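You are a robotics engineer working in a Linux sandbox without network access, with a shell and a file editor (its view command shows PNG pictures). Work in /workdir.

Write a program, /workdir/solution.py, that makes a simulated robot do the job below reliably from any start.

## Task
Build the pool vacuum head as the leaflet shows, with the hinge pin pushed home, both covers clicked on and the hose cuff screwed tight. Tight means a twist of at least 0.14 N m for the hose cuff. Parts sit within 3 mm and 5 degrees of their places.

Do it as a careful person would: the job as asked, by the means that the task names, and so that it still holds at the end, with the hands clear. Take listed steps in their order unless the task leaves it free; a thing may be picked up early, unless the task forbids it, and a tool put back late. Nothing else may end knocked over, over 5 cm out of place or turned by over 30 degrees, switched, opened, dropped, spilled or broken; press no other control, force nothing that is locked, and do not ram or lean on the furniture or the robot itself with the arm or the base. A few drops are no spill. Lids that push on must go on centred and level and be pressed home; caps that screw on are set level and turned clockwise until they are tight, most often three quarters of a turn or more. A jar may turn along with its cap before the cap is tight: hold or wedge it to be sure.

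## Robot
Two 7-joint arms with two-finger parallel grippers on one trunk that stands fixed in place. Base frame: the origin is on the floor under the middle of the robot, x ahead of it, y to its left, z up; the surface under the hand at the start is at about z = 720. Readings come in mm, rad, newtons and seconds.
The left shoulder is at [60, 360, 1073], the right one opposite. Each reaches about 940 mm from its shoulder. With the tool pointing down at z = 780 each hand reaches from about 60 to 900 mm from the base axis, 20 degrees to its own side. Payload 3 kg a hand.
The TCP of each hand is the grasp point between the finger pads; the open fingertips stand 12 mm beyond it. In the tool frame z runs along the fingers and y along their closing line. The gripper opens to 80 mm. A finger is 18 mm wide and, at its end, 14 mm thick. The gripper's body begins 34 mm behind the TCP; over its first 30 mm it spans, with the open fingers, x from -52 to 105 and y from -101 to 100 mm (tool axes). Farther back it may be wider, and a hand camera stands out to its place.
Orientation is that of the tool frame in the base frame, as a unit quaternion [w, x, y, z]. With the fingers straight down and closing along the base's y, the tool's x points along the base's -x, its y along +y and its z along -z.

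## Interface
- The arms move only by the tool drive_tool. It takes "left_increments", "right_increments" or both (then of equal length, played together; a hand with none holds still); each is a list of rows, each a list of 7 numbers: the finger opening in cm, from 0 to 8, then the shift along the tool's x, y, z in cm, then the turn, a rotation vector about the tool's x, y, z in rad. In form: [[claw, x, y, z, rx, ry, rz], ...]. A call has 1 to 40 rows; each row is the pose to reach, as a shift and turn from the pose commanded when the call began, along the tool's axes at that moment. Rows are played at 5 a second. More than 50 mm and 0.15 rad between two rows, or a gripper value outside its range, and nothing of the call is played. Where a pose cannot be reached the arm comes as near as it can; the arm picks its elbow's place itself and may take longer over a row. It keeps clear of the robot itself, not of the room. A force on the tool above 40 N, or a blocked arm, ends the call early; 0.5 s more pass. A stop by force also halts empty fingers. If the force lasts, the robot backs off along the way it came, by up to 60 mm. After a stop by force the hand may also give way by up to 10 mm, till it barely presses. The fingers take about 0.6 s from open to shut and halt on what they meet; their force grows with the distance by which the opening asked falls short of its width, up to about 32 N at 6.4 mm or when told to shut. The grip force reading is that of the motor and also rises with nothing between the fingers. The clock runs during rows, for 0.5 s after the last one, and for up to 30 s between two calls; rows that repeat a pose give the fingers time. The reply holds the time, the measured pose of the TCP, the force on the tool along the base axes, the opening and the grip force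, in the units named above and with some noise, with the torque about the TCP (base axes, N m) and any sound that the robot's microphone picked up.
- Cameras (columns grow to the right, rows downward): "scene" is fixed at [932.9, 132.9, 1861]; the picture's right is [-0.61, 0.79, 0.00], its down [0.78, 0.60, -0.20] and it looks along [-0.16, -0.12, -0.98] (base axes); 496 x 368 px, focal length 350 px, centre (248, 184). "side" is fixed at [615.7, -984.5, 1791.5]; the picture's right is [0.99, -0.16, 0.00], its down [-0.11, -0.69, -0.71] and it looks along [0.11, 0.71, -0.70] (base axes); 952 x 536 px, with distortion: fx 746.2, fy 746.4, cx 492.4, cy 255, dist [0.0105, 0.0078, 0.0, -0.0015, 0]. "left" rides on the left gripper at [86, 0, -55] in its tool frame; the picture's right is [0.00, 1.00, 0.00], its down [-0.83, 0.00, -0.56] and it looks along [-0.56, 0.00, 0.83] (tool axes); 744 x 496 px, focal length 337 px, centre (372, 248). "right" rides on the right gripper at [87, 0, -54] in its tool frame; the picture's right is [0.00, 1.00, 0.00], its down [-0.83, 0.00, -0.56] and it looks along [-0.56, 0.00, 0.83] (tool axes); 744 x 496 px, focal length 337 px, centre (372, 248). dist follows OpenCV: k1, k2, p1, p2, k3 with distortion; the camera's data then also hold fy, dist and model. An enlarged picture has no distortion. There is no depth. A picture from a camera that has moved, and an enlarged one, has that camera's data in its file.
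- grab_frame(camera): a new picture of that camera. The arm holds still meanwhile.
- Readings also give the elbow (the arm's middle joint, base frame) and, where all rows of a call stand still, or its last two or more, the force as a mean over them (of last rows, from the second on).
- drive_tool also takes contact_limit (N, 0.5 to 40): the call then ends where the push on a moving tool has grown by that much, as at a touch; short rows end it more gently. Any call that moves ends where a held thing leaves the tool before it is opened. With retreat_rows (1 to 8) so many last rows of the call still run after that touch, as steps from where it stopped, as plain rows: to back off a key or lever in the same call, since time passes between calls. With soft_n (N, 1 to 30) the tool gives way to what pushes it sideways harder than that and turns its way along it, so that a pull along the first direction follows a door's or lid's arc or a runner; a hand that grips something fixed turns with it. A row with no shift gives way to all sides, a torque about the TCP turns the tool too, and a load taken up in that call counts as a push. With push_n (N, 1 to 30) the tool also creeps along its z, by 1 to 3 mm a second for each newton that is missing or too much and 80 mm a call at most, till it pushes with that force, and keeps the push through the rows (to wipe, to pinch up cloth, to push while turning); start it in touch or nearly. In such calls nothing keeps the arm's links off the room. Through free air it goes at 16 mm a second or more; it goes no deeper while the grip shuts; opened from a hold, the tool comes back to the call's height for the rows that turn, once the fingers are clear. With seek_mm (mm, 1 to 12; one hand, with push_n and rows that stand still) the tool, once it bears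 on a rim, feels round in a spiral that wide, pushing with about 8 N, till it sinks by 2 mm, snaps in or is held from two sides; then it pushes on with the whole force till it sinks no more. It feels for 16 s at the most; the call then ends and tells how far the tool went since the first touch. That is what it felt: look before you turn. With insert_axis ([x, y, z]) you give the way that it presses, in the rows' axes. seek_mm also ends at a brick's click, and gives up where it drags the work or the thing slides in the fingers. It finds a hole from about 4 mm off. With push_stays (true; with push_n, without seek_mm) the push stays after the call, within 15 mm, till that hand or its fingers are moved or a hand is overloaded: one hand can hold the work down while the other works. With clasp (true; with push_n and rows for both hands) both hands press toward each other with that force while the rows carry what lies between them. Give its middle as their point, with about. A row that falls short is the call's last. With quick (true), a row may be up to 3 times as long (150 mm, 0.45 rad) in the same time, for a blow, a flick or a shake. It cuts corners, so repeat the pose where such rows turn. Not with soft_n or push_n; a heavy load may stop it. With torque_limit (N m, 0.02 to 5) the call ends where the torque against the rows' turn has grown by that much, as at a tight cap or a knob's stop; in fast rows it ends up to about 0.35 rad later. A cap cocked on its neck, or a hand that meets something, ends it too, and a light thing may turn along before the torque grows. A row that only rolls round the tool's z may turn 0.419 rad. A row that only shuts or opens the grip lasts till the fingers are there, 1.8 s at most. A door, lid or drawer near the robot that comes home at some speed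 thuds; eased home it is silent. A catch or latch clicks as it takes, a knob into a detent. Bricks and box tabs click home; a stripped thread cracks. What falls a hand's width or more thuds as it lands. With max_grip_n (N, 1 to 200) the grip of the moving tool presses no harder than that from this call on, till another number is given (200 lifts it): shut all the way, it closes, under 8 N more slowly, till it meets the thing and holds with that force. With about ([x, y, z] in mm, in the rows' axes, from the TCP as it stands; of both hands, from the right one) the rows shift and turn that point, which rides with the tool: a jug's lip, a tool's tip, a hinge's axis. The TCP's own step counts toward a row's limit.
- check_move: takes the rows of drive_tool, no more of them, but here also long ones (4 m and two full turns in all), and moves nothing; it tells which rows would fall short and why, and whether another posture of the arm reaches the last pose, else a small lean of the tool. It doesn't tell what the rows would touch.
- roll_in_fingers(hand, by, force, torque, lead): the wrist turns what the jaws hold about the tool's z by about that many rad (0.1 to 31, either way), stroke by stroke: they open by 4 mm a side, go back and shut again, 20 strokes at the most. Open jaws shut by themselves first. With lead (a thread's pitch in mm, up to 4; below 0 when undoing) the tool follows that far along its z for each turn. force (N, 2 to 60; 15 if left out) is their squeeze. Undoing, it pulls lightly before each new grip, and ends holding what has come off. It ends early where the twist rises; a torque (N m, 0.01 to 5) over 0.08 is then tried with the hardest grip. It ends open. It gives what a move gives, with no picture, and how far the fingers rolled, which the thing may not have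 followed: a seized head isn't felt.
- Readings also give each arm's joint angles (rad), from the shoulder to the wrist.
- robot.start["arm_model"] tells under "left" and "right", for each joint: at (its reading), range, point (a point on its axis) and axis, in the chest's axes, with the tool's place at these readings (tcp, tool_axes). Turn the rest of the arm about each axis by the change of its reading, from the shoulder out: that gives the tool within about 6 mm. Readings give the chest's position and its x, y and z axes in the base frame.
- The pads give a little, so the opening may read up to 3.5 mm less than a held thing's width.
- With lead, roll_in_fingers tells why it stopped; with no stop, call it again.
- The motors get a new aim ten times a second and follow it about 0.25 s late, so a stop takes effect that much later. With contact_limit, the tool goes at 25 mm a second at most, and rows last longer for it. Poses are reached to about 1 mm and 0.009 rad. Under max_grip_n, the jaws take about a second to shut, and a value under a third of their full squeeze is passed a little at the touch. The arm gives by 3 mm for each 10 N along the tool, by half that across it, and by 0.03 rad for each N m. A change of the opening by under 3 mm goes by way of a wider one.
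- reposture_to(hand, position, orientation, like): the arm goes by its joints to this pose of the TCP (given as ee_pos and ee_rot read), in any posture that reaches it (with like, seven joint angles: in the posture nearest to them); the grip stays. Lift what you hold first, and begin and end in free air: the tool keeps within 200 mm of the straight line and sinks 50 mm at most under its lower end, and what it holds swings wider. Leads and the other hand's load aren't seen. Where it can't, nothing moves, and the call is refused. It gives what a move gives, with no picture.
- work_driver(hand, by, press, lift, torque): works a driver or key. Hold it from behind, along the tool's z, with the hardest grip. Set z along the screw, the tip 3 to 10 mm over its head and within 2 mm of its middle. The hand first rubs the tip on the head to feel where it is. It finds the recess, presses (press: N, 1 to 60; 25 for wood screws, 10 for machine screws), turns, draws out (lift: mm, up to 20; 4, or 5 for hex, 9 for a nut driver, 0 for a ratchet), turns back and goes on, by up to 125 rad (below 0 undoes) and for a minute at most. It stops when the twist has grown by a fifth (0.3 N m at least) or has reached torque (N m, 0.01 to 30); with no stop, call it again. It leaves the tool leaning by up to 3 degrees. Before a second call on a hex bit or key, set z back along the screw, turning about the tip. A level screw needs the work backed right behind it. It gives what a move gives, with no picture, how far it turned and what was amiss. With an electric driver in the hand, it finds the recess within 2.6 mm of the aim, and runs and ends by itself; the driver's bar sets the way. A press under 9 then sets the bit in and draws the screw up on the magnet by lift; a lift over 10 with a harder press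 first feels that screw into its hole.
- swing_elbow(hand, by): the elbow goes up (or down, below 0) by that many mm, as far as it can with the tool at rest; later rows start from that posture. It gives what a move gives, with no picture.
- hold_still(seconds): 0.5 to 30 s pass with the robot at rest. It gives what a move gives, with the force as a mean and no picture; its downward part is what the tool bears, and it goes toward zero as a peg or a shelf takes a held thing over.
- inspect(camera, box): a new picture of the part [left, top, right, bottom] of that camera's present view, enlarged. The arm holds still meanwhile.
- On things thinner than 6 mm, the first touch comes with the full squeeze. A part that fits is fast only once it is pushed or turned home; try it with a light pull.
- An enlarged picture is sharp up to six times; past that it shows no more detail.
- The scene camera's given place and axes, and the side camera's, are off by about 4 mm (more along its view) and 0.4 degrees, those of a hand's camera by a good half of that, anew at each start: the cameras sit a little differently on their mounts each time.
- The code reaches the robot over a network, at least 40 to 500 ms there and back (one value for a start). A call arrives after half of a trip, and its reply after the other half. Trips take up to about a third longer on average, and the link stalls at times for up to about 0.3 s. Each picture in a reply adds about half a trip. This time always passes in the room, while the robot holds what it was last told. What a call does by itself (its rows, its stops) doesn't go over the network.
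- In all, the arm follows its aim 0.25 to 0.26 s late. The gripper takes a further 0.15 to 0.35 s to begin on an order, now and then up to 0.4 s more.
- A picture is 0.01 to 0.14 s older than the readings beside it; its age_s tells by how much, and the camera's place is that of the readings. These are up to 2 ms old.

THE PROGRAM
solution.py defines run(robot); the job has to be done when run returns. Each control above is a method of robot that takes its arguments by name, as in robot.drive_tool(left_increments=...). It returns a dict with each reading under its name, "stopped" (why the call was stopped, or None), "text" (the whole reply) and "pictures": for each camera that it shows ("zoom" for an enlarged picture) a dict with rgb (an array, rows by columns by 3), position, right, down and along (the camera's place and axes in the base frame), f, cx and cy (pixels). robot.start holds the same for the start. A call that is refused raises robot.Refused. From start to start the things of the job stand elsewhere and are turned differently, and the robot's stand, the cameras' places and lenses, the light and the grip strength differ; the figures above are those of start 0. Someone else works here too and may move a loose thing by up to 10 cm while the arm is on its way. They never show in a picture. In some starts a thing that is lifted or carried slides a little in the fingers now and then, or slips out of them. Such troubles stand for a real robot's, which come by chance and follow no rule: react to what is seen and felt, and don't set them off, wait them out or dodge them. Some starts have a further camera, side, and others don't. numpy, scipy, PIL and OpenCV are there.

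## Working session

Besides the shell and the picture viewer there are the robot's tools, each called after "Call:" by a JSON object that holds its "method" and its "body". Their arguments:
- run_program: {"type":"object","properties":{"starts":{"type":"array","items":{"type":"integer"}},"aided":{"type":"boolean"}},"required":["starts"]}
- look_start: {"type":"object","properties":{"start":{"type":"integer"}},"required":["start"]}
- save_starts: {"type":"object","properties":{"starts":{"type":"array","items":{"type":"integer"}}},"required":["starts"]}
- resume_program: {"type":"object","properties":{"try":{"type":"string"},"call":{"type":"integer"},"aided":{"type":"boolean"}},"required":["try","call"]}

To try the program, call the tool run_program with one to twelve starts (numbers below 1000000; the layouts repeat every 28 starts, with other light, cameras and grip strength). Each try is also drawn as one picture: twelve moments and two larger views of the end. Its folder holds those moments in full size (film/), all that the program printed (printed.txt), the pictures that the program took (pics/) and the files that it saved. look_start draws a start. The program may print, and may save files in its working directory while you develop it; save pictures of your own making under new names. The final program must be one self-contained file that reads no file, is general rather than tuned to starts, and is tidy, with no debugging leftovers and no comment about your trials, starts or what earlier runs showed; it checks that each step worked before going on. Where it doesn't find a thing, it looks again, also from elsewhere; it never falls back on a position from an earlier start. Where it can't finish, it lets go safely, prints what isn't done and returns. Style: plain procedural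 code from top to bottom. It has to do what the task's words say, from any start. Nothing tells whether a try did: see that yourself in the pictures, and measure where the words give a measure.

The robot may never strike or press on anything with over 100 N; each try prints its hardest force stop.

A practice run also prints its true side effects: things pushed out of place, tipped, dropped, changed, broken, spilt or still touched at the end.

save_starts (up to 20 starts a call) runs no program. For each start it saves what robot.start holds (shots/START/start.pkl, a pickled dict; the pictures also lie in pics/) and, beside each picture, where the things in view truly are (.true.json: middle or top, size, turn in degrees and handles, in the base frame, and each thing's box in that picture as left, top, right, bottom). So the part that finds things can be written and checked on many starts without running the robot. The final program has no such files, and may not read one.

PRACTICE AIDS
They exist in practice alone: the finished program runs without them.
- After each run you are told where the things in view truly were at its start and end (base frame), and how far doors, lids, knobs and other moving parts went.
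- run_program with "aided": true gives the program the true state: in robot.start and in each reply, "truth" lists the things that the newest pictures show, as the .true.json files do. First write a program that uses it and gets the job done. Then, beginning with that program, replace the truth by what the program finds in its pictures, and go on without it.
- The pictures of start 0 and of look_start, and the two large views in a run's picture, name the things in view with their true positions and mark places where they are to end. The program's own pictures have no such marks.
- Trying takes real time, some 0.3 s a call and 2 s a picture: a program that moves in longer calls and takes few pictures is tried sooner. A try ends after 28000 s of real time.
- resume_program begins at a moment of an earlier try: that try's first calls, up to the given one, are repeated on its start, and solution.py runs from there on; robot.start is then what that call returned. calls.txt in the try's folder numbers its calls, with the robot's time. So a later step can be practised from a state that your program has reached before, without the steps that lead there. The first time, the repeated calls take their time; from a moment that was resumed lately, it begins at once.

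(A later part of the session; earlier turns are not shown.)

```bash
cd /workdir && ls && ls src dev runs && cat src/a_shapes.py
```

```text
dev
dump.py
dump.txt
m0.png
m1.png
pics
runs
shots
solution.py
src
start0
dev:
b0.png
base.py
cad.py
e1.py
e10.py
e11.py
e2.py
e3.py
e4.py
e5.py
e6.py
e7.py
e8.py
e9.py
ehead.py
fitlib.py
geo.py
h0.png
h1.png
h2.png
h3.png
k0.png
k1.png
k2.png
k3.png
lib.py
o0.png
o1.png
o2.png
o3.png
o4.png
o5.png
o6.png
o7.png
o8.png
o9.png
pc.png
sheet.py
t1.py
t2.py
t3.py
t4.py
t5.py
t6.py
t7.py
t8.py
truthlib.py
v0.png
v1.png
v2.png
v3.png
v4.png
v5.png
v6.png
v7.png
v8.png
v9.png
w0.png
w1.png
w2.png

runs:
003_start2
004_start3
005_start3
006_start3
007_start3
008_start3
009_start3
010_start3
011_start3
012_start3
013_start3
014_start3

src:
a_shapes.py
b_see.py
"""Builds the pool vacuum head as its leaflet shows.

Lengths are in mm and angles in degrees. A pose is a 4 x 4 matrix, in the base frame unless said otherwise.
Parts are found by their colour and outline, and measured by fitting their edges to the hand cameras' pictures.
"""
from functools import lru_cache
from itertools import product

import cv2
import numpy as np
from scipy.ndimage import gaussian_filter1d
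from scipy.spatial import ConvexHull
from scipy.spatial.transform import Rotation

X, Y, Z = np.eye(3)
LEVEL = np.eye(3)
DOWN = np.diag([-1.0, 1.0, -1.0])
SIDE = {'left': 1, 'right': -1}


# ---------------------------------------------------------------- Frames

def turn(axis, degrees=1):
    return Rotation.from_rotvec(np.asarray(axis, float) * np.radians(degrees)).as_matrix()


def frame(position=(0, 0, 0), rotation=LEVEL):
    pose = np.eye(4)
    pose[:3, :3], pose[:3, 3] = rotation, position
    return pose


def spin(axis, degrees):
    return frame(rotation=turn(axis, degrees))


def raised(pose, height):
    return frame(height * Z) @ pose


def carry(pose, points):
    return np.asarray(points, float) @ pose[:3, :3].T + pose[:3, 3]


def inverse(pose):
    return frame(-pose[:3, :3].T @ pose[:3, 3], pose[:3, :3].T)


def unit(vectors):
    return vectors / (np.linalg.norm(vectors, axis=-1, keepdims=True) + 1e-12)


def offset(start, end):
    """The shift and the rotation vector that lead from one pose to another, along the axes of the first."""
    step = inverse(start) @ end
    return np.r_[step[:3, 3], Rotation.from_matrix(step[:3, :3]).as_rotvec(degrees=True)]


def nudged(pose, step):
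    return pose @ frame(step[:3], turn(step[3:]))


def apart(start, end):
    """The distance and the angle between two poses."""
    return np.linalg.norm(offset(start, end).reshape(2, 3), axis=1)


# ---------------------------------------------------------------- Shapes: convex pieces, and points along their edges

def new_shape(spacing):
    return {'spacing': spacing, 'points': [], 'tangents': [], 'cones': [], 'hulls': []}


def add_line(shape, a, b):
    count = max(1, round(np.linalg.norm(b - a) / shape['spacing']))
    shape['points'] += list(a + np.outer((np.arange(count) + 0.5) / count, b - a))
    shape['tangents'] += [unit(b - a)] * count


def add_loop(shape, corners):
    for a, b in zip(corners, np.roll(corners, 1, 0)):
        add_line(shape, a, b)


def spokes(axis, count):
    first = unit(np.cross(axis, Z if abs(axis[2]) < 0.9 else X))
    angles = np.arange(count) * 2 * np.pi / count
    return np.outer(np.cos(angles), first) + np.outer(np.sin(angles), np.cross(axis, first))


def add_ring(shape, centre, axis, radius):
    out = spokes(axis, max(8, round(2 * np.pi * radius / shape['spacing'])))
    shape['points'] += list(np.asarray(centre) + radius * out)
    shape['tangents'] += list(np.cross(axis, out))


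def add_prism(shape, corners, lift, edges=True):
    corners = np.asarray(corners, float)
    shape['hulls'].append(np.vstack([corners, corners + lift]))
    if edges:
        add_loop(shape, corners)
        add_loop(shape, corners + lift)
        for corner in corners:
            add_line(shape, corner, corner + lift)


def rectangle(x0, x1, y0, y1, z):
    return np.array([[x0, y0, z], [x1, y0, z], [x1, y1, z], [x0, y1, z]], float)


def add_box(shape, x0, x1, y0, y1, z0, z1, edges=True):
    add_prism(shape, rectangle(x0, x1, y0, y1, z0), (z1 - z0) * Z, edges)


def add_lathe(shape, origin, axis, profile):
    """A round piece; the profile lists (distance along the axis, radius)."""
    for along, radius in profile:
        add_ring(shape, origin + along * axis, axis, radius)
    for (t0, r0), (t1, r1) in zip(profile, profile[1:]):
        if t1 > t0:
            a, b, out = origin + t0 * axis, origin + t1 * axis, spokes(axis, 16)
            shape['cones'].append((a, b, r0, r1))
            shape['hulls'].append(np.vstack([a + r0 * out, b + r1 * out]))


def add_sheet(shape, half_x, half_y, corner, z0, z1, windows):
    """A flat piece with round corners and a grid of windows (x0, x1, y0, y1)."""
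    quarter = [(half_x - corner + corner * np.cos(a), half_y - corner + corner * np.sin(a))
               for a in np.linspace(0, np.pi / 2, 5)]
    half = quarter + [(-x, y) for x, y in quarter[::-1]]
    rim = half + [(-x, -y) for x, y in half]
    for z in (z0, z1):
        add_loop(shape, np.array([(x, y, z) for x, y in rim]))
        for window in windows:
            add_loop(shape, rectangle(*window, z))
    xs = [-half_x, *sorted({x for window in windows for x in window[:2]}), half_x]
    ys = [-half_y, *sorted({y for window in windows for y in window[2:]}), half_y]
    for y0, y1 in zip(ys[::2], ys[1::2]):
        corners = [(x, y) for x, y in rim if y0 - 0.01 < y < y1 + 0.01]
        corners += [(x, y) for x in (-half_x, half_x) for y in (y0, y1) if abs(y) < half_y]
        add_prism(shape, [(x, y, z0) for x, y in corners], (z1 - z0) * Z, False)
    for (y0, y1), (x0, x1) in product(zip(ys[1::2], ys[2::2]), zip(xs[::2], xs[1::2])):
        add_box(shape, x0, x1, y0, y1, z0, z1, False)


def finish(shape):
    """Adds the pieces' bounding planes, their corners and a skin of points on their faces."""
    chance = np.random.default_rng(0)
    hulls = [ConvexHull(corners) for corners in shape['hulls']]
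    triangles = np.vstack([hull.points[hull.simplices] for hull in hulls])
    areas = np.linalg.norm(np.cross(triangles[:, 1] - triangles[:, 0], triangles[:, 2] - triangles[:, 0]), axis=1) / 2
    chosen = triangles[chance.choice(len(areas), int(areas.sum() / (2 * shape['spacing']) ** 2), p=areas / areas.sum())]
    shape['skin'] = np.einsum('nk,nkj->nj', chance.dirichlet((1, 1, 1), len(chosen)), chosen)
    shape['planes'] = [np.unique(hull.equations.round(4), axis=0) for hull in hulls]
    shape['points'], shape['tangents'] = np.array(shape['points']), np.array(shape['tangents'])
    shape['corners'] = np.vstack(shape['hulls'])
    shape['middle'] = (shape['corners'].min(0) + shape['corners'].max(0)) / 2
    shape['radius'] = np.linalg.norm(shape['corners'] - shape['middle'], axis=1).max()
    return shape


def plate_shape():
    """The origin is on the table under the middle; x runs from the port to the handle's rest."""
    shape, top = new_shape(3), 14.1
    slots = list(product((-55, 55), (-100, 100)))
    add_sheet(shape, 90, 150, 14, 9.3, top, [(x - 23.6, x + 23.6, y - 11.3, y + 11.3) for x, y in slots])
    prong = [(4.6, top), (17.75, top), (12, 31.9), (6.25, 31.9), (4.6, 28.8)]
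    for (x, y), side in product(slots, (-1, 1)):
        add_box(shape, x - 4.6, x + 4.6, y + side * 11.3, y + side * 18, top, 18.5)
        for end in (-1, 1):
            add_prism(shape, [(x + end * along, y + side * 11.3, z) for along, z in prong], side * 6.7 * Y)
    for y in (-131, -69, 69, 131):
        for side in (-1, 1):
            add_box(shape, -31.7, 31.7, y + side * 11, y + side * 13.65, top, 19.9, False)
            add_box(shape, side * 29, side * 31.7, y - 13.65, y + 13.65, top, 19.9, False)
        for z, (half_x, half_y) in product((top, 19.9), ((29, 11), (31.7, 13.65))):
            add_loop(shape, rectangle(-half_x, half_x, y - half_y, y + half_y, z))
    for peg in ((-60, -67, 0), (60, -133, 0), (60, 67, 0), (-60, 133, 0)):
        add_lathe(shape, peg, Z, [(top, 6.45), (32.1, 6.45), (32.1, 3.95), (41, 3.95), (44.9, 2.2)])
    add_lathe(shape, (-52, 0, 0), Z, [(top, 21), (29.7, 21), (29.7, 17.76), (41.2, 17.76), (41.2, 14.5)])
    add_lathe(shape, (0, 0, 46.2), Y, [(-18.5, 5.9), (-18.5, 12), (-11, 12)])
    add_lathe(shape, (0, 0, 46.2), Y, [(11, 12), (21.7, 12)])
    for side in (-1, 1):
        add_box(shape, -11.8, 11.8, side * 11, side * 18.5, top, 44, False)
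        add_box(shape, 78.4, 87.7, side * 14.7, side * 19.3, top, 43.9)
    add_box(shape, -14.3, 11.7, -11, 11, top, 34.9)
    add_box(shape, -14.3, -12, -11, 11, 34.9, 41, False)
    add_box(shape, 78.4, 87.7, -14.7, 14.7, top, 32.3)
    return finish(shape)


def handle_shape():
    """The origin is the middle of the eye; x runs along the tube and y through the eye."""
    shape = new_shape(2)
    add_lathe(shape, (0, 0, 0), Y, [(-10, 6.2), (-10, 11), (10, 11), (10, 6.2)])
    add_box(shape, 7, 34, -10, 10, -6.5, 6.5)
    add_lathe(shape, (0, 0, 0), X, [(28, 9), (40, 13.5), (103, 13.5), (128, 13.5)])
    return finish(shape)


def pin_shape():
    """The origin is where the head meets the shaft, which runs along y."""
    shape = new_shape(1.5)
    add_lathe(shape, (0, 0, 0), Y, [(-24, 8.5), (-22, 10.3), (0, 10.3), (0, 3.9), (32, 3.9), (35, 2.3)])
    return finish(shape)


def wheel_shape():
    shape = new_shape(2)
    half = [(8, 22), (10, 20), (10, 16), (10, 4), (19, 4)]
    add_lathe(shape, (0, 0, 0), Y, [(-along, radius) for along, radius in half[::-1]] + half)
    return finish(shape)


def weight_shape():
    shape = new_shape(2)
    add_box(shape, -27.8, 27.8, -9.8, 9.8, -7.8, 7.8)
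    return finish(shape)


def cover_shape():
    """The origin is the middle of the underside."""
    shape = new_shape(3)
    add_sheet(shape, 86, 46, 9.5, 0, 4, [(x - 22.5, x + 22.5, -11.6, 11.6) for x in (-55, 55)])
    for end in (-1, 1):
        add_ring(shape, (end * 60, -end * 33, 4), Z, 4.7)
    add_box(shape, -21.5, 21.5, -7, 7, 4, 21)
    return finish(shape)


def cuff_shape():
    """The origin is the middle of the nut's mouth."""
    shape = new_shape(2)
    add_lathe(shape, (0, 0, 0), Z, [(0, 23), (17.5, 23), (17.5, 19), (45, 19.3), (56, 19), (56, 15.45)])
    return finish(shape)


@lru_cache
def hand_shape(gap):
    """The gripper in its tool frame: fingers, body, the box on its back, camera and wrist."""
    shape = new_shape(20)
    for side in (-1, 1):
        add_box(shape, -9, 9, side * gap / 2, side * (gap / 2 + 14), -10, 12)
        root = [(6, -8), (14, -4), (28, -27), (28, -40), (12, -40)]
        add_prism(shape, [(-10.5, side * (gap / 2 + out), z) for out, z in root], 21 * X)
    add_box(shape, -24, 24, -101, 101, -105, -35)
    add_box(shape, -53, -24, -19, 19, -105, -48)
    add_prism(shape, [(24, -15, -90), (96, -15, -45), (107, -15, -67), (24, -15, -110)], 30 * Y)
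    add_box(shape, -50, 50, -90, 90, -240, -105)
    return finish(shape)


SHAPES = {'plate': plate_shape(), 'handle': handle_shape(), 'pin': pin_shape(), 'wheel': wheel_shape(),
          'weight': weight_shape(), 'cover': cover_shape(), 'cuff': cuff_shape()}


# ---------------------------------------------------------------- What the leaflet and the parts' shapes tell

def grips(point, width, depths, pitches, stances=(LEVEL,), cost=0.0):
    """Ways to hold a part: (cost, tool pose in the part's frame, width between the pads)."""
    return [(cost + k / 2, frame(point, stance @ turn(Y, -pitch) @ DOWN) @ frame((0, 0, -depth)), width)
            for k, depth in enumerate(depths) for pitch in pitches for stance in stances]


def twins(*turns):
    """The turns that leave a part looking the same, from (axis, number of steps round it)."""
    found = np.eye(4)[None]
    for axis, count in turns:
        found = np.array([spin(axis, 360 * k / count) @ twin for k in range(count) for twin in found])
    return found


# The seats on the plate, in the leaflet's order.
SEATS = {'handle': [(0, 0, 46.2)],
         'pin': [(0, -19, 46.2)],
         'wheel': [(55, 100, 22.6), (55, -100, 22.6), (-55, 100, 22.6), (-55, -100, 22.6)],
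         'weight': [(0, -131, 22), (0, -69, 22), (0, 69, 22), (0, 131, 22)],
         'cover': [(0, -100, 32.1), (0, 100, 32.1)],
         'cuff': [(-52, 0, 37.2)]}
# Where a part starts its way in, and where it is let go, from its seat.
ENTRY = {'handle': 26 * Z, 'pin': -40 * Y, 'wheel': 33 * Z, 'weight': 9 * Z, 'cover': 16 * Z, 'cuff': 8 * Z}
RELEASE = {'handle': 0 * Z, 'pin': 0 * Y, 'wheel': 5.5 * Z, 'weight': 2.5 * Z, 'cover': 0 * Z, 'cuff': 0 * Z}
TWINS = {'plate': twins(), 'handle': twins(), 'pin': twins((Y, 45)), 'wheel': twins((Y, 45), (Z, 2)),
         'weight': twins((X, 2), (Z, 2)), 'cover': twins((Z, 2)), 'cuff': twins((Z, 24))}
AXES = {'pin': Y, 'wheel': Y, 'cuff': Z}
GRIPS = {'handle': grips((57, 0, 0), 27, (4.5, 7), range(-30, 31, 10),
                         [turn(X, roll) @ turn(Z, flip) for roll in range(0, 360, 6) for flip in (0, 180)]),
         'pin': grips((0, -12, 0), 20.6, (5, 7), range(-80, 81, 10), [turn(Z, 90)])
         + grips((0, -12, 0), 20.6, (5, 7), range(-80, 81, 10), [turn(Z, -90)], cost=4),
         'wheel': grips((0, 0, 0), 20, (19,), (0,))
         + grips((0, 0, 0), 44, (0, 7), range(-80, 81, 10), [turn(Z, 90)], cost=30),
         'weight': grips((0, 0, 0), 20, (11,), range(-40, 41, 5))
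         + grips((0, 0, 0), 56, (11, 5), range(-90, 90, 5), [turn(Z, 90)], cost=3),
         'cover': grips((0, 0, 20.5), 14, (0,), range(-50, 51, 5))
         + grips((-12, 0, 20.5), 14, (0,), range(-50, 51, 5), [LEVEL, turn(Z, 180)], cost=2),
         'cuff': grips((0, 0, 43), 38, (0,), range(-60, 61, 10))
         + grips((0, 0, 30), 38, (0,), [*range(-130, -30, 10), *range(40, 131, 10)], cost=5)}
# The ways a part can lie, the one that it is built in first, and the turn after which each looks the same.
RESTS = {'plate': [(LEVEL, 360)],
         'handle': [(LEVEL, 360), (turn(X, 90), 360)],
         'pin': [(LEVEL, 360), (turn(X, 90), 1)],
         'wheel': [(LEVEL, 180), (turn(X, 60.6), 360)],
         'weight': [(LEVEL, 180), (turn(X, 90), 180), (turn(Y, 90), 180)],
         'cover': [(LEVEL, 180)],
         'cuff': [(LEVEL, 1), (turn(X, 96), 360), (turn(X, 180), 1)]}
```

```bash
cd /workdir && cat src/b_see.py && cat dev/truthlib.py dev/lib.py dev/t8.py dev/sheet.py
```

```text
# ---------------------------------------------------------------- Seeing

CONTRAST = np.array([[0.3, 0.5, 0.2], [0.8, 0, -0.8], [-0.5, 1, -0.5]], np.float32)
TONE = np.array([[1, 0, -1], [-0.5, 1, -0.5], [1 / 3, 1 / 3, 1 / 3]], np.float32)   # warm, green, bright
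WORK_AREA = rectangle(545, 1010, -520, 560, 0)


def tool_pose(reading, hand):
    return frame(reading[hand + '_ee_pos'], Rotation.from_quat(np.roll(reading[hand + '_ee_rot'], -1)).as_matrix())


def take_picture(job, hand):
    shot = job['robot'].grab_frame(camera=hand)['pictures'][hand]
    return develop(job, hand, shot, job['reading'])


def develop(job, hand, shot, reading):
    """Prepares a picture: where it was taken from, and which pixels have which part's colour."""
    rgb, tool = shot['rgb'].astype(np.float32), tool_pose(reading, hand)
    picture = {'hand': hand, 'tool': tool, 'camera': tool @ job['mount'][hand], 'f': shot['f'],
               'centre': np.array([shot['cx'], shot['cy']]) - 0.5, 'size': np.array(rgb.shape[1::-1]),
               'gripper': hand_shape(round(reading[hand + '_finger_gap'])),
               'colour': cv2.GaussianBlur(rgb @ CONTRAST.T, (0, 0), 0.7)}
    tone = np.log(cv2.GaussianBlur(rgb, (0, 0), 0.8) + 4) @ TONE.T
    pixels = np.stack(np.meshgrid(*map(np.arange, picture['size'])), -1)
    ground = on_level(picture, pixels, job['table'])[..., :2]
    picture['area'] = ((ground > WORK_AREA[0, :2]) & (ground < WORK_AREA[2, :2])).all(-1)
    picture['area'] &= cv2.dilate(outline(picture, picture['gripper'], tool, 4), np.ones((7, 7))) == 0
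    if hand not in job['wood']:
        job['wood'][hand] = np.median(tone[picture['area']], axis=0)
    warm, green, bright = np.moveaxis(tone - job['wood'][hand], -1, 0)
    wood = picture['area'] & (abs(warm) < 0.1) & (abs(green) < 0.1)
    bright = bright - (np.median(bright[wood]) if wood.mean() > 0.03 else 0)
    blue, yellow, red = warm < -0.95, (warm > 0.5) & (green > 0.2), (warm > 0.2) & (green < -0.2)
    plain = ~(blue | yellow | red)
    grey = plain & ((warm < -0.15) | (warm < -0.05) & (bright < -0.6))
    picture['sure'] = {'plate': blue, 'cover': yellow, 'pin': red, 'cuff': grey, 'wheel': grey & (bright < 0.5),
                       'weight': grey & (bright < 0.35), 'handle': grey & (bright > -0.4)}
    picture['maybe'] = {**dict.fromkeys(SHAPES, plain), 'plate': blue, 'cover': yellow, 'pin': red}
    return picture


def project(picture, points):
    seen = (points - picture['camera'][:3, 3]) @ picture['camera'][:3, :3]
    return seen[..., :2] / np.maximum(seen[..., 2:], 1.0) * picture['f'] + picture['centre']


def on_level(picture, pixels, height):
    """Where the rays through these pixels meet a level plane."""
    slopes = (pixels - picture['centre']) / picture['f']
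    rays = slopes @ picture['camera'][:3, :2].T + picture['camera'][:3, 2]
    eye = picture['camera'][:3, 3]
    return eye + rays * (height - eye[2]) / np.minimum(rays[..., 2:], -1e-3)


def outline(picture, shape, pose, pieces=None):
    image = np.zeros(picture['size'][::-1], np.uint8)
    for corners in shape['hulls'][:pieces]:
        pixels = (project(picture, carry(pose, corners)) * 8).round().astype(np.int32)
        cv2.fillConvexPoly(image, cv2.convexHull(pixels), 1, shift=3)
    return image


def hidden(shape, pose, eye, points, margin):
    """Which points a shape, grown by the margin, hides from the eye."""
    back = inverse(pose)
    eye = carry(back, eye)
    rays = carry(back, points) - eye
    near = np.linalg.norm(np.cross(unit(rays), shape['middle'] - eye), axis=1) < shape['radius'] + 2
    covered = np.zeros(len(points), bool)
    for planes in shape['planes'] if near.any() else ():
        rate = planes[:, :3] @ rays[near].T
        cut = (margin - planes[:, :3] @ eye - planes[:, 3])[:, None] / np.where(rate == 0, 1e-12, rate)
        enter, leave = np.where(rate < 0, cut, 0).max(0), np.where(rate >= 0, cut, 1).min(0)
        covered[near] |= np.maximum(enter, 0) < np.minimum(leave, 1)
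    return covered


def in_sight(picture, points, others):
    """Which points lie in the picture with neither the gripper nor another thing before them."""
    pixels, eye = project(picture, points), picture['camera'][:3, 3]
    keep = ((pixels > 4) & (pixels < picture['size'] - 5)).all(1)
    keep[keep] = ~hidden(picture['gripper'], picture['tool'], eye, points[keep], 1.0)
    for other in others:
        keep[keep] = ~hidden(SHAPES[other['kind']], other['pose'], eye, points[keep], 0.5)
    return keep


def visible_edges(picture, kind, pose, others):
    """Points and tangents, in the part's frame, of the creases and outlines that the picture should show."""
    shape, eye = SHAPES[kind], carry(inverse(pose), picture['camera'][:3, 3])
    edges = {'spacing': shape['spacing'], 'points': [], 'tangents': []}
    for a, b, r0, r1 in shape['cones']:
        axis = unit(b - a)
        along = (eye - a) @ axis
        across = eye - a - along * axis
        cosine = (r0 + (r1 - r0) * along / np.linalg.norm(b - a)) / (np.linalg.norm(across) + 1e-9)
        for sign in (-1, 1) if abs(cosine) < 0.98 else ():
            out = cosine * unit(across) + sign * np.sqrt(1 - cosine ** 2) * np.cross(axis, unit(across))
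            add_line(edges, a + r0 * out, b + r1 * out)
    points, tangents = (np.vstack([shape[key], *edges[key]]) for key in ('points', 'tangents'))
    keep = abs(np.sum(unit(points - eye) * tangents, 1)) < 0.95
    keep[keep] = in_sight(picture, carry(pose, points[keep]), others)
    keep[keep] = ~hidden(shape, np.eye(4), eye, points[keep], -0.12)
    return points[keep], tangents[keep]


def edge_motion(picture, pose, centre, points, tangents):
    """The edge points' pixels and normals, and how far each moves along its normal as the part or the camera moves.

    The part moves along and about the axes of the centre frame; the camera along and about its own.
    """
    places, camera = carry(pose, points), picture['camera']
    pixels = project(picture, places)
    normals = unit(project(picture, carry(pose, points + 0.1 * tangents)) - pixels)[:, ::-1] * (1, -1)
    pull = np.stack([np.sum((project(picture, places + 0.01 * axis) - pixels) * normals, 1) * 100 for axis in LEVEL], 1)
    rates = [np.c_[pull @ about[:3, :3], np.radians(np.cross(places - about[:3, 3], pull)) @ about[:3, :3]]
             for about in (centre, camera)]
    return pixels, normals, rates[0], -rates[1]


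def edge_strength(picture, kind, pixels, normals, offsets):
    """The contrast at these offsets along each normal, where the part's colour is close by."""
    pitch = offsets[1] - offsets[0]
    spots = (pixels[:, None] + offsets[:, None] * normals[:, None]).astype(np.float32)
    along = (normals[:, None, ::-1] * (1, -1)).astype(np.float32)
    profile = sum(cv2.remap(picture['colour'], spots + slide * along, None, cv2.INTER_LINEAR,
                            borderMode=cv2.BORDER_REPLICATE) for slide in range(-2, 3)) / 5
    rise = gaussian_filter1d(profile, 0.6 / pitch + 0.2, axis=1, order=1, mode='nearest') / pitch
    allowed = cv2.dilate(picture['maybe'][kind].astype(np.uint8), np.ones((5, 5)))
    return np.linalg.norm(rise, axis=2) / (profile[..., 0] + 30) * cv2.remap(allowed, spots, None, cv2.INTER_NEAREST)


def crests(strength):
    """How clear an edge each local maximum of the contrast is, from 0 to 1."""
    top = (strength >= np.roll(strength, 1, 1)) & (strength > np.roll(strength, -1, 1))
    top[:, [0, -1]] = False
    return top * np.clip((strength - 0.01) / (strength + 0.03), 0, 1)


def nearest_edges(picture, kind, pixels, normals, reach):
    """For each model point: how far off along its normal the likeliest edge is, and how clear that is."""
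    offsets = np.arange(-reach - 2, reach + 2.1, 0.5)
    strength = edge_strength(picture, kind, pixels, normals, offsets)
    clear = crests(strength)
    best = (clear * np.exp(-(offsets / reach) ** 2)).argmax(1).clip(1, len(offsets) - 2)
    rows = np.arange(len(best))
    left, top, right = (strength[rows, best + k] for k in (-1, 0, 1))
    fine = np.clip((right - left) / np.maximum(2 * top - left - right, 1e-9), -1, 1) / 4
    return offsets[best] + fine, clear[rows, best]


def centre_frame(kind, pose, axes):
    return frame(carry(pose, SHAPES[kind]['middle']), axes)


def slide_to_edges(pictures, kind, pose, spread, others, axes):
    """Tries many poses within the spread, from coarse to fine, and keeps the one with the most edges under it."""
    chance = np.random.default_rng(0)
    for scale in (1, 0.4, 0.15):
        steps = np.vstack([np.zeros(6), chance.normal(size=(2000, 6))])
        merit = -0.004 * scale * np.sum(steps ** 2, 1)
        steps = steps * spread * scale
        centre = centre_frame(kind, pose, axes)
        for picture in pictures:
            points, tangents = visible_edges(picture, kind, pose, others)
            if len(points) > 10:
                some = chance.permutation(len(points))[:400]
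                pixels, normals, rates, _ = edge_motion(picture, pose, centre, points[some], tangents[some])
                moves = steps @ rates.T
                reach = int(np.clip(3 * moves.std(), 4, 60))
                clear = crests(edge_strength(picture, kind, pixels, normals, np.arange(-reach, reach + 1.0)))
                blur = max(0.8, reach / 16)
                clear = np.minimum(gaussian_filter1d(clear, blur, axis=1) * 2.5 * blur, 1)
                merit += clear[np.arange(len(some)), (moves.round().astype(int) + reach).clip(0, 2 * reach)].mean(1)
        pose = nudged(centre, steps[merit.argmax()]) @ inverse(centre) @ pose
    return pose


def fit_edges(pictures, kind, pose, spread, others, axes=LEVEL, mount_spread=(1e-4,) * 6):
    """Fits a part's pose, and if asked the camera's mount, to the pictures' edges. Also gives the share that match.

    The spread tells how far off the pose may be, along and about the given axes.
    """
    first = pose
    pose = slide_to_edges(pictures, kind, pose, np.array(spread), others, axes)
    stiffness = 1 / np.r_[spread, mount_spread] ** 2
    for reach in (4, 3, 2, 2):
        centre = centre_frame(kind, pose, axes)
        moved = np.r_[offset(centre_frame(kind, first, axes), pose @ inverse(first) @ centre_frame(kind, first, axes)),
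                      np.zeros(6)]
        rows = [np.zeros((0, 14))]
        for picture in pictures:
            points, tangents = visible_edges(picture, kind, pose, others)
            if len(points):
                pixels, normals, *rates = edge_motion(picture, pose, centre, points, tangents)
                rows.append(np.column_stack([*rates, *nearest_edges(picture, kind, pixels, normals, reach)]))
        rows = np.vstack(rows)
        if len(rows) < 20:
            return first, 0.0
        rates, gaps, clear, step = rows[:, :12], rows[:, 12], rows[:, 13], np.zeros(12)
        for _ in range(6):
            trust = 0.3 * clear / (1 + (4 * (gaps - rates @ step) / reach) ** 2)
            step = np.linalg.solve((rates.T * trust) @ rates + np.diag(stiffness),
                                   (rates.T * trust) @ gaps - stiffness * moved)
        pose = nudged(centre, step[:6]) @ inverse(centre) @ pose
        for picture in pictures:
            picture['camera'] = nudged(picture['camera'], step[6:])
    return pose, np.mean((abs(gaps - rates @ step) < 1.0) & (clear > 0.15))


def colour_share(picture, mask, kind, pose, others):
    """The share of the part's visible surface that falls on the mask."""
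    points = carry(pose, SHAPES[kind]['skin'][:300])
    pixels = project(picture, points[in_sight(picture, points, others)]).round().astype(int)
    return mask[pixels[:, 1], pixels[:, 0]].mean() if len(pixels) > 10 else 0.0


def resting(kind, rotation, spot, floor):
    """The part's pose when it lies on a floor, turned like this, with its middle over the spot."""
    shape = SHAPES[kind]
    lowest = 0 if kind == 'plate' else (shape['corners'] @ rotation[2]).min()
    return frame([*(spot[:2] - rotation[:2] @ shape['middle']), floor - lowest], rotation)


def guess_poses(picture, kind, mask, rests, floor):
    """Slides the part's outline, lying in each way, over the patches of a mask. Gives (match, pose) where it fits."""
    shape, guesses = SHAPES[kind], []
    lying = [resting(kind, turn(Z, yaw) @ rotation, np.zeros(2), floor)
             for rotation, period in rests for yaw in range(0, period, 10)]
    middles = [carry(pose, shape['middle']) for pose in lying]
    mask = cv2.morphologyEx(mask.astype(np.uint8), cv2.MORPH_OPEN, np.ones((3, 3)))
    _, labels, boxes, seeds = cv2.connectedComponentsWithStats(cv2.dilate(mask, np.ones((5, 5))))
    for label, ((x, y, wide, high, area), seed) in list(enumerate(zip(boxes, seeds)))[1:]:
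        matches, pad = [], picture['size'].max()
        patch = np.pad((mask * (labels == label)).astype(np.float32), pad)
        for pose, middle in zip(lying, middles):
            drawn = outline(picture, shape, frame(on_level(picture, seed, middle[2]) - middle) @ pose)
            if not 0 < 0.4 * drawn.sum() < area:
                break
            rim = max(2, round(np.sqrt(drawn.sum()) / 8))
            grown = cv2.dilate(drawn, np.ones((2 * rim + 1,) * 2))
            left, top, w, h = cv2.boundingRect(grown)
            inside, around = (image[top:top + h, left:left + w].astype(np.float32) for image in (drawn, grown - drawn))
            left, top = pad + x + left - round(seed[0]), pad + y + top - round(seed[1])
            matches.append(cv2.matchTemplate(patch[top:top + high + h - 1, left:left + wide + w - 1],
                                             inside / inside.sum() - around / max(around.sum(), 1), cv2.TM_CCORR))
        matches = np.array(matches)
        for _ in range(6 if len(matches) else 0):
            k, row, column = np.unravel_index(matches.argmax(), matches.shape)
            if matches[k, row, column] < 0.45:
                break
            spot = on_level(picture, np.array([x + column, y + row]), middles[k][2])
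            guesses.append((matches[k, row, column], frame(spot - middles[k]) @ lying[k]))
            size = int(0.6 * shape['radius'] * picture['f'] / np.linalg.norm(spot - picture['camera'][:3, 3]))
            alike = [apart(lying[k], pose)[1] < 50 for pose in lying[:len(matches)]]
            matches[alike, max(0, row - size):row + size, max(0, column - size):column + size] = 0
    return guesses
import json
KIND={'vacuum head plate':'plate','pole handle':'handle','hinge pin':'pin','vacuum head wheel':'wheel','ballast weight':'weight','wheel cover':'cover','hose cuff':'cuff'}
def true_pose(t):
    k=KIND[t['name']]; T=frame(t['centre'],turn(Z,t['yaw']+90))
    off={'plate':(0,0,-29),'handle':(-58.5,0,0),'pin':(0,-5.5,0),'cover':(0,0,-10.5),'cuff':(0,0,-28)}.get(k,(0,0,0))
    return k,T@frame(off)
def start_truth(s):
    th={}
    for c in ['scene','left','right','side']:
        try: j=json.load(open(f'/workdir/shots/{s}/pics/000_{c}.true.json'))
        except: continue
        for t in j['things']:
            if t['name'] in KIND: th[(t['name'],tuple(t['centre']))]=t
    return [true_pose(t) for t in th.values()]
import pickle,numpy as np,glob,cv2
from PIL import Image
exec(open('/workdir/dev/base.py').read())
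def load(p):
    d=pickle.load(open(p,'rb')); c=list(d['pictures'].values())[0]; c['read']=d.get('read'); c['truth']=d.get('truth'); return c
def mosaic(run,name,nx=3,ny=2):
    rows=[np.hstack([load(f'{run}/{name}_{i}{j}.pkl')['rgb'] for i in range(nx)]) for j in range(ny)]
    c=dict(load(f'{run}/{name}_00.pkl')); c['rgb']=np.vstack(rows); return c
def camR(c): 
    M=np.c_[c['right'],c['down'],c['along']]; U,_,V=np.linalg.svd(M); return U@V
def ray(c,px): 
    d=camR(c)@np.array([(px[0]-c['cx'])/c['f'],(px[1]-c['cy'])/c['f'],1]); return np.array(c['position']),d/np.linalg.norm(d)
def tri(obs):
    A=np.zeros((3,3)); b=np.zeros(3)
    for c,px in obs:
        o,d=ray(c,px); M=np.eye(3)-np.outer(d,d); A+=M; b+=M@o
    return np.linalg.solve(A,b)
import pickle,time,json,sys
from PIL import Image
exec(open('/workdir/src/a_shapes.py').read()+open('/workdir/src/b_see.py').read())
exec(open('/workdir/dev/truthlib.py').read())
np.set_printoptions(suppress=True,precision=2,linewidth=200)
for k,s in SHAPES.items(): print(k,len(s['points']),len(s['skin']),len(s['hulls']),len(GRIPS.get(k,[])))
st=pickle.load(open('/workdir/shots/3/start.pkl','rb'))
print(st.keys()); print({k:v for k,v in st['pictures']['left'].items() if k!='rgb'}); print(st['left_ee_rot'],st['chest position'])
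import sys,pickle,numpy as np,cv2
from PIL import Image
run=sys.argv[1]; cols=int(sys.argv[2]); ims=[]
for n in sys.argv[3:]:
    if n.endswith('.png') or n.endswith('.jpg'): a=np.array(Image.open(f'{run}/{n}').convert('RGB'))
    else: a=list(pickle.load(open(f'{run}/{n}.pkl','rb'))['pictures'].values())[0]['rgb']
    a=cv2.resize(np.ascontiguousarray(a),(744,496)); cv2.putText(a,n,(5,20),0,.7,(255,255,0),2); ims.append(a)
while len(ims)%cols: ims.append(ims[0]*0)
Image.fromarray(np.vstack([np.hstack(ims[i:i+cols]) for i in range(0,len(ims),cols)])).save('m0.png')
```

```bash
cd /workdir && cat dev/base.py dev/ehead.py && python dev/t8.py && ls shots/3 shots/3/pics && cat shots/3/pics/000_scene.true.json | head -c 2500
```

```text
import numpy as np, cv2, pickle, time
from scipy.spatial.transform import Rotation as Rot
from PIL import Image
np.set_printoptions(suppress=True,precision=2,linewidth=200)
def q2R(q):
    return Rot.from_quat([q[1],q[2],q[3],q[0]]).as_matrix()
def R2q(R):
    x,y,z,w=Rot.from_matrix(R).as_quat(); return [float(w),float(x),float(y),float(z)]
def Rz(a): return Rot.from_rotvec([0,0,a]).as_matrix()
def Ry(a): return Rot.from_rotvec([0,a,0]).as_matrix()
def Rx(a): return Rot.from_rotvec([a,0,0]).as_matrix()
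DOWN=np.diag([-1.,1,-1])
CAMP=np.array([85.7,0,-55.]); CAMA=np.array([-0.5623,0,0.8269])
class S: pass
st=S()
def init(robot):
    st.robot=robot; st.last=robot.start; st.n=0
    st.pose={h:(np.array(robot.start[h+'_ee_pos']),q2R(robot.start[h+'_ee_rot'])) for h in('left','right')}
    st.grip={h:min(8.0,robot.start[h+'_finger_gap']/10) for h in('left','right')}
def meas(h): return np.array(st.last[h+'_ee_pos']),q2R(st.last[h+'_ee_rot'])
def move(h,p,R=None,g=None,step=40,astep=0.12,hold=0,quiet=False,**kw):
    p0,R0=st.pose[h]
    if R is None: R=R0
    if p is None: p=p0
    p=np.array(p,float)
    if g is not None: st.grip[h]=g
    d=R0.T@(p-p0); rv=Rot.from_matrix(R0.T@R).as_rotvec()
    n=int(max(1,np.ceil(np.linalg.norm(d)/step),np.ceil(np.linalg.norm(rv)/astep)))
    rows=[[st.grip[h]]+list(d/10*k/n)+list(rv*k/n) for k in range(1,n+1)]
    rows+= [rows[-1]]*hold
    r=st.robot.drive_tool(**{h+'_increments':[[float(x) for x in r] for r in rows]},**kw)
    st.last=r
    p1,R1=meas(h)
    ae=np.linalg.norm(Rot.from_matrix(R1.T@R).as_rotvec())
    st.pose[h]=((p+p1)/2,R@Rot.from_rotvec(Rot.from_matrix(R.T@R1).as_rotvec()/2).as_matrix())
    if r['stopped'] or np.linalg.norm(p1-p)>6: st.pose[h]=(p1,R1)
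    if not quiet: print(h,'->',np.round(p,1),'err',p1-p,'ang',round(ae,4),(r['stopped'] or '')[:70],'F',r[h+'_force'],'T',r[h+'_wrist_torque'],'gap',r[h+'_finger_gap'],r[h+'_gripper_force'],[l for l in r['text'].split('\n') if not l.startswith(('stopped','left_','right_','chest','time_s','right joints','left joints'))])
    return r
def save(name,r):
    pickle.dump(r,open(name+'.pkl','wb'))
def shot(h,name):
    r=st.robot.grab_frame(camera=h); r['read']={k:v for k,v in st.last.items() if k!='pictures'}; save(name,r); return r
def zoom(h,box,name):
    r=st.robot.inspect(camera=h,box=box); r['read']={k:v for k,v in st.last.items() if k!='pictures'}; save(name,r); return r
def tool(yaw,tilt,side=0): return Rz(np.radians(yaw))@Rx(np.radians(side))@Ry(-np.radians(tilt))@DOWN
def look(h,target,dist,R,hold=4):
    c=np.array(target,float)-dist*(R@CAMA)
    return move(h,c-R@CAMP,R,hold=hold)
def tiles(h,name,nx=3,ny=2,k=3):
    shot(h,name)
    w,hh=744//k,496//k
    x0=372-nx*w//2; y0=max(0,230-ny*hh//2)
    for i in range(nx):
        for j in range(ny):
            zoom(h,[x0+i*w,y0+j*hh,x0+(i+1)*w,y0+(j+1)*hh],f'{name}_{i}{j}')
def truth(name):
    return [t for t in st.robot.start['truth'] if name in t['name']]
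def now():
    r=st.robot.grab_frame(camera='scene')
    o={}
    for t in r['truth']:
        if t['name'] in KIND: k,T=true_pose(t); o.setdefault(k,[]).append(T)
    for t in r['truth']:
        if t['name'] in KIND and abs(t['centre'][0]-660)<100 and abs(t['centre'][1]+10)<160: print('   ',t['name'],t['centre'],t['yaw'],t['tilt'],{k:v for k,v in t.items() if k not in('name','centre','yaw','tilt','size','box','foot_top_z')})
    return o
def go(h,T,dz=0,**kw): return move(h,T[:3,3]+[0,0,dz],T[:3,:3],**kw)
def G(T,p,yaw=0,tilt=0,side=0): return T@frame(p,tool(yaw,tilt,side))
def park(h): move(h,[450,420 if h=='left' else -420,1000],tool(0,0),quiet=True)
plate 3640 4577 72 0
handle 382 985 5 1680
pin 164 418 4 68
wheel 416 747 5 35
weight 184 282 1 89
cover 636 969 6 63
cuff 374 927 3 33
dict_keys(['stopped', 'text', 'time_s', 'left_ee_pos', 'left_ee_rot', 'left_force', 'left_wrist_torque', 'left_finger_gap', 'left_gripper_force', 'left_joint angles', 'left_elbow', 'right_ee_pos', 'right_ee_rot', 'right_force', 'right_wrist_torque', 'right_finger_gap', 'right_gripper_force', 'right_joint angles', 'right_elbow', 'chest position', 'chest axes', 'pictures', 'arm_model'])
{'position': array([ 485.7,  236.2, 1023.6]), 'right': array([ 0.,  1., -0.]), 'down': array([0.83, 0.  , 0.56]), 'along': array([ 0.56, -0.  , -0.83]), 'f': 336.9, 'cx': 372.0, 'cy': 248.0, 'age_s': 0.046}
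[0.0, 0.0, 1.0, 0.0] [-0.0, 0.1, 1073.0]
shots/3:
pics
start.pkl

shots/3/pics:
000_left.json
000_left.png
000_left.true.json
000_right.json
000_right.png
000_right.true.json
000_scene.json
000_scene.png
000_scene.true.json
000_side.json
000_side.png
000_side.true.json
{"time_s": 0.0, "things": [{"name": "vacuum head plate", "centre": [741.0, 26.0, 749.0], "size": [300.0, 180.0, 58.0], "yaw": -89.0, "tilt": 0, "foot_top_z": [720.0, 778.0], "box": [249, 159, 342, 233]}, {"name": "pole handle", "centre": [648.0, -188.0, 733.0], "size": [27.0, 139.0, 27.0], "yaw": -66.0, "tilt": 0, "foot_top_z": [720.0, 747.0], "box": [217, 182, 248, 211]}, {"name": "hinge pin", "centre": [604.0, -304.0, 730.0], "size": [59.0, 20.0, 21.0], "yaw": -64.0, "tilt": 18, "foot_top_z": [717.0, 743.0], "box": [191, 192, 204, 206]}, {"name": "vacuum head wheel", "centre": [847.0, -189.0, 748.0], "size": [38.0, 44.0, 44.0], "yaw": -96.0, "tilt": 3, "foot_top_z": [725.0, 771.0], "box": [249, 239, 260, 252]}, {"name": "ballast weight", "centre": [619.0, 473.0, 728.0], "size": [20.0, 56.0, 16.0], "yaw": -109.0, "tilt": 0, "foot_top_z": [720.0, 736.0], "box": [378, 115, 387, 130]}, {"name": "vacuum head wheel", "centre": [841.0, -248.0, 748.0], "size": [38.0, 44.0, 44.0], "yaw": -96.0, "tilt": 3, "foot_top_z": [725.0, 771.0], "box": [233, 244, 243, 258]}, {"name": "ballast weight", "centre": [646.0, 359.0, 728.0], "size": [20.0, 56.0, 16.0], "yaw": -96.0, "tilt": 0, "foot_top_z": [720.0, 736.0], "box": [355, 131, 366, 147]}, {"name": "vacuum head wheel", "centre": [833.0, -308.0, 748.0], "size": [38.0, 44.0, 44.0], "yaw": -96.0, "tilt": 3, "foot_top_z": [725.0, 771.0], "box": [216, 249, 227, 263]}, {"name": "ballast weight", "centre": [670.0, 306.0, 728.0], "size": [20.0, 56.0, 16.0], "yaw": -82.0, "tilt":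 0, "foot_top_z": [720.0, 736.0], "box": [346, 142, 359, 157]}, {"name": "vacuum head wheel", "centre": [830.0, -368.0, 748.0], "size": [38.0, 44.0, 44.0], "yaw": -96.0, "tilt": 3, "foot_top_z": [725.0, 771.0], "box": [200, 255, 211, 269]}, {"name": "ballast weight", "centre": [682.0, 238.0, 728.0], "size": [20.0, 56.0, 16.0], "yaw": -66.0, "tilt": 0, "foot_top_z": [720.0, 736.0], "box": [331, 152, 346, 166]}, {"name": "wheel cover", "centre": [892.0, 448.0, 730.0], "size": [92.0, 172.0, 21.0], "yaw": -72.0, "tilt": 0, "foot_top_z": [720.0, 741.0], "box": [389, 163, 439, 210]}, {"name": "wheel cover", "centre": [823.0, 292.0, 730.0], "size": [92.0, 172.0, 21.0], "yaw": -85.0, "tilt": 0, "foot_top_z": [720.0, 741.0], "box": [346, 163, 391, 211]}, {"name": "hose cuff", "centre": [719.0, -334.0, 748.0], "size": [46.0, 46.0, 56.0], "yaw": -66.0, "tilt": 0, "foot_top_z": [720.0, 776.0], "box": [196, 222, 209, 237]}]}
```

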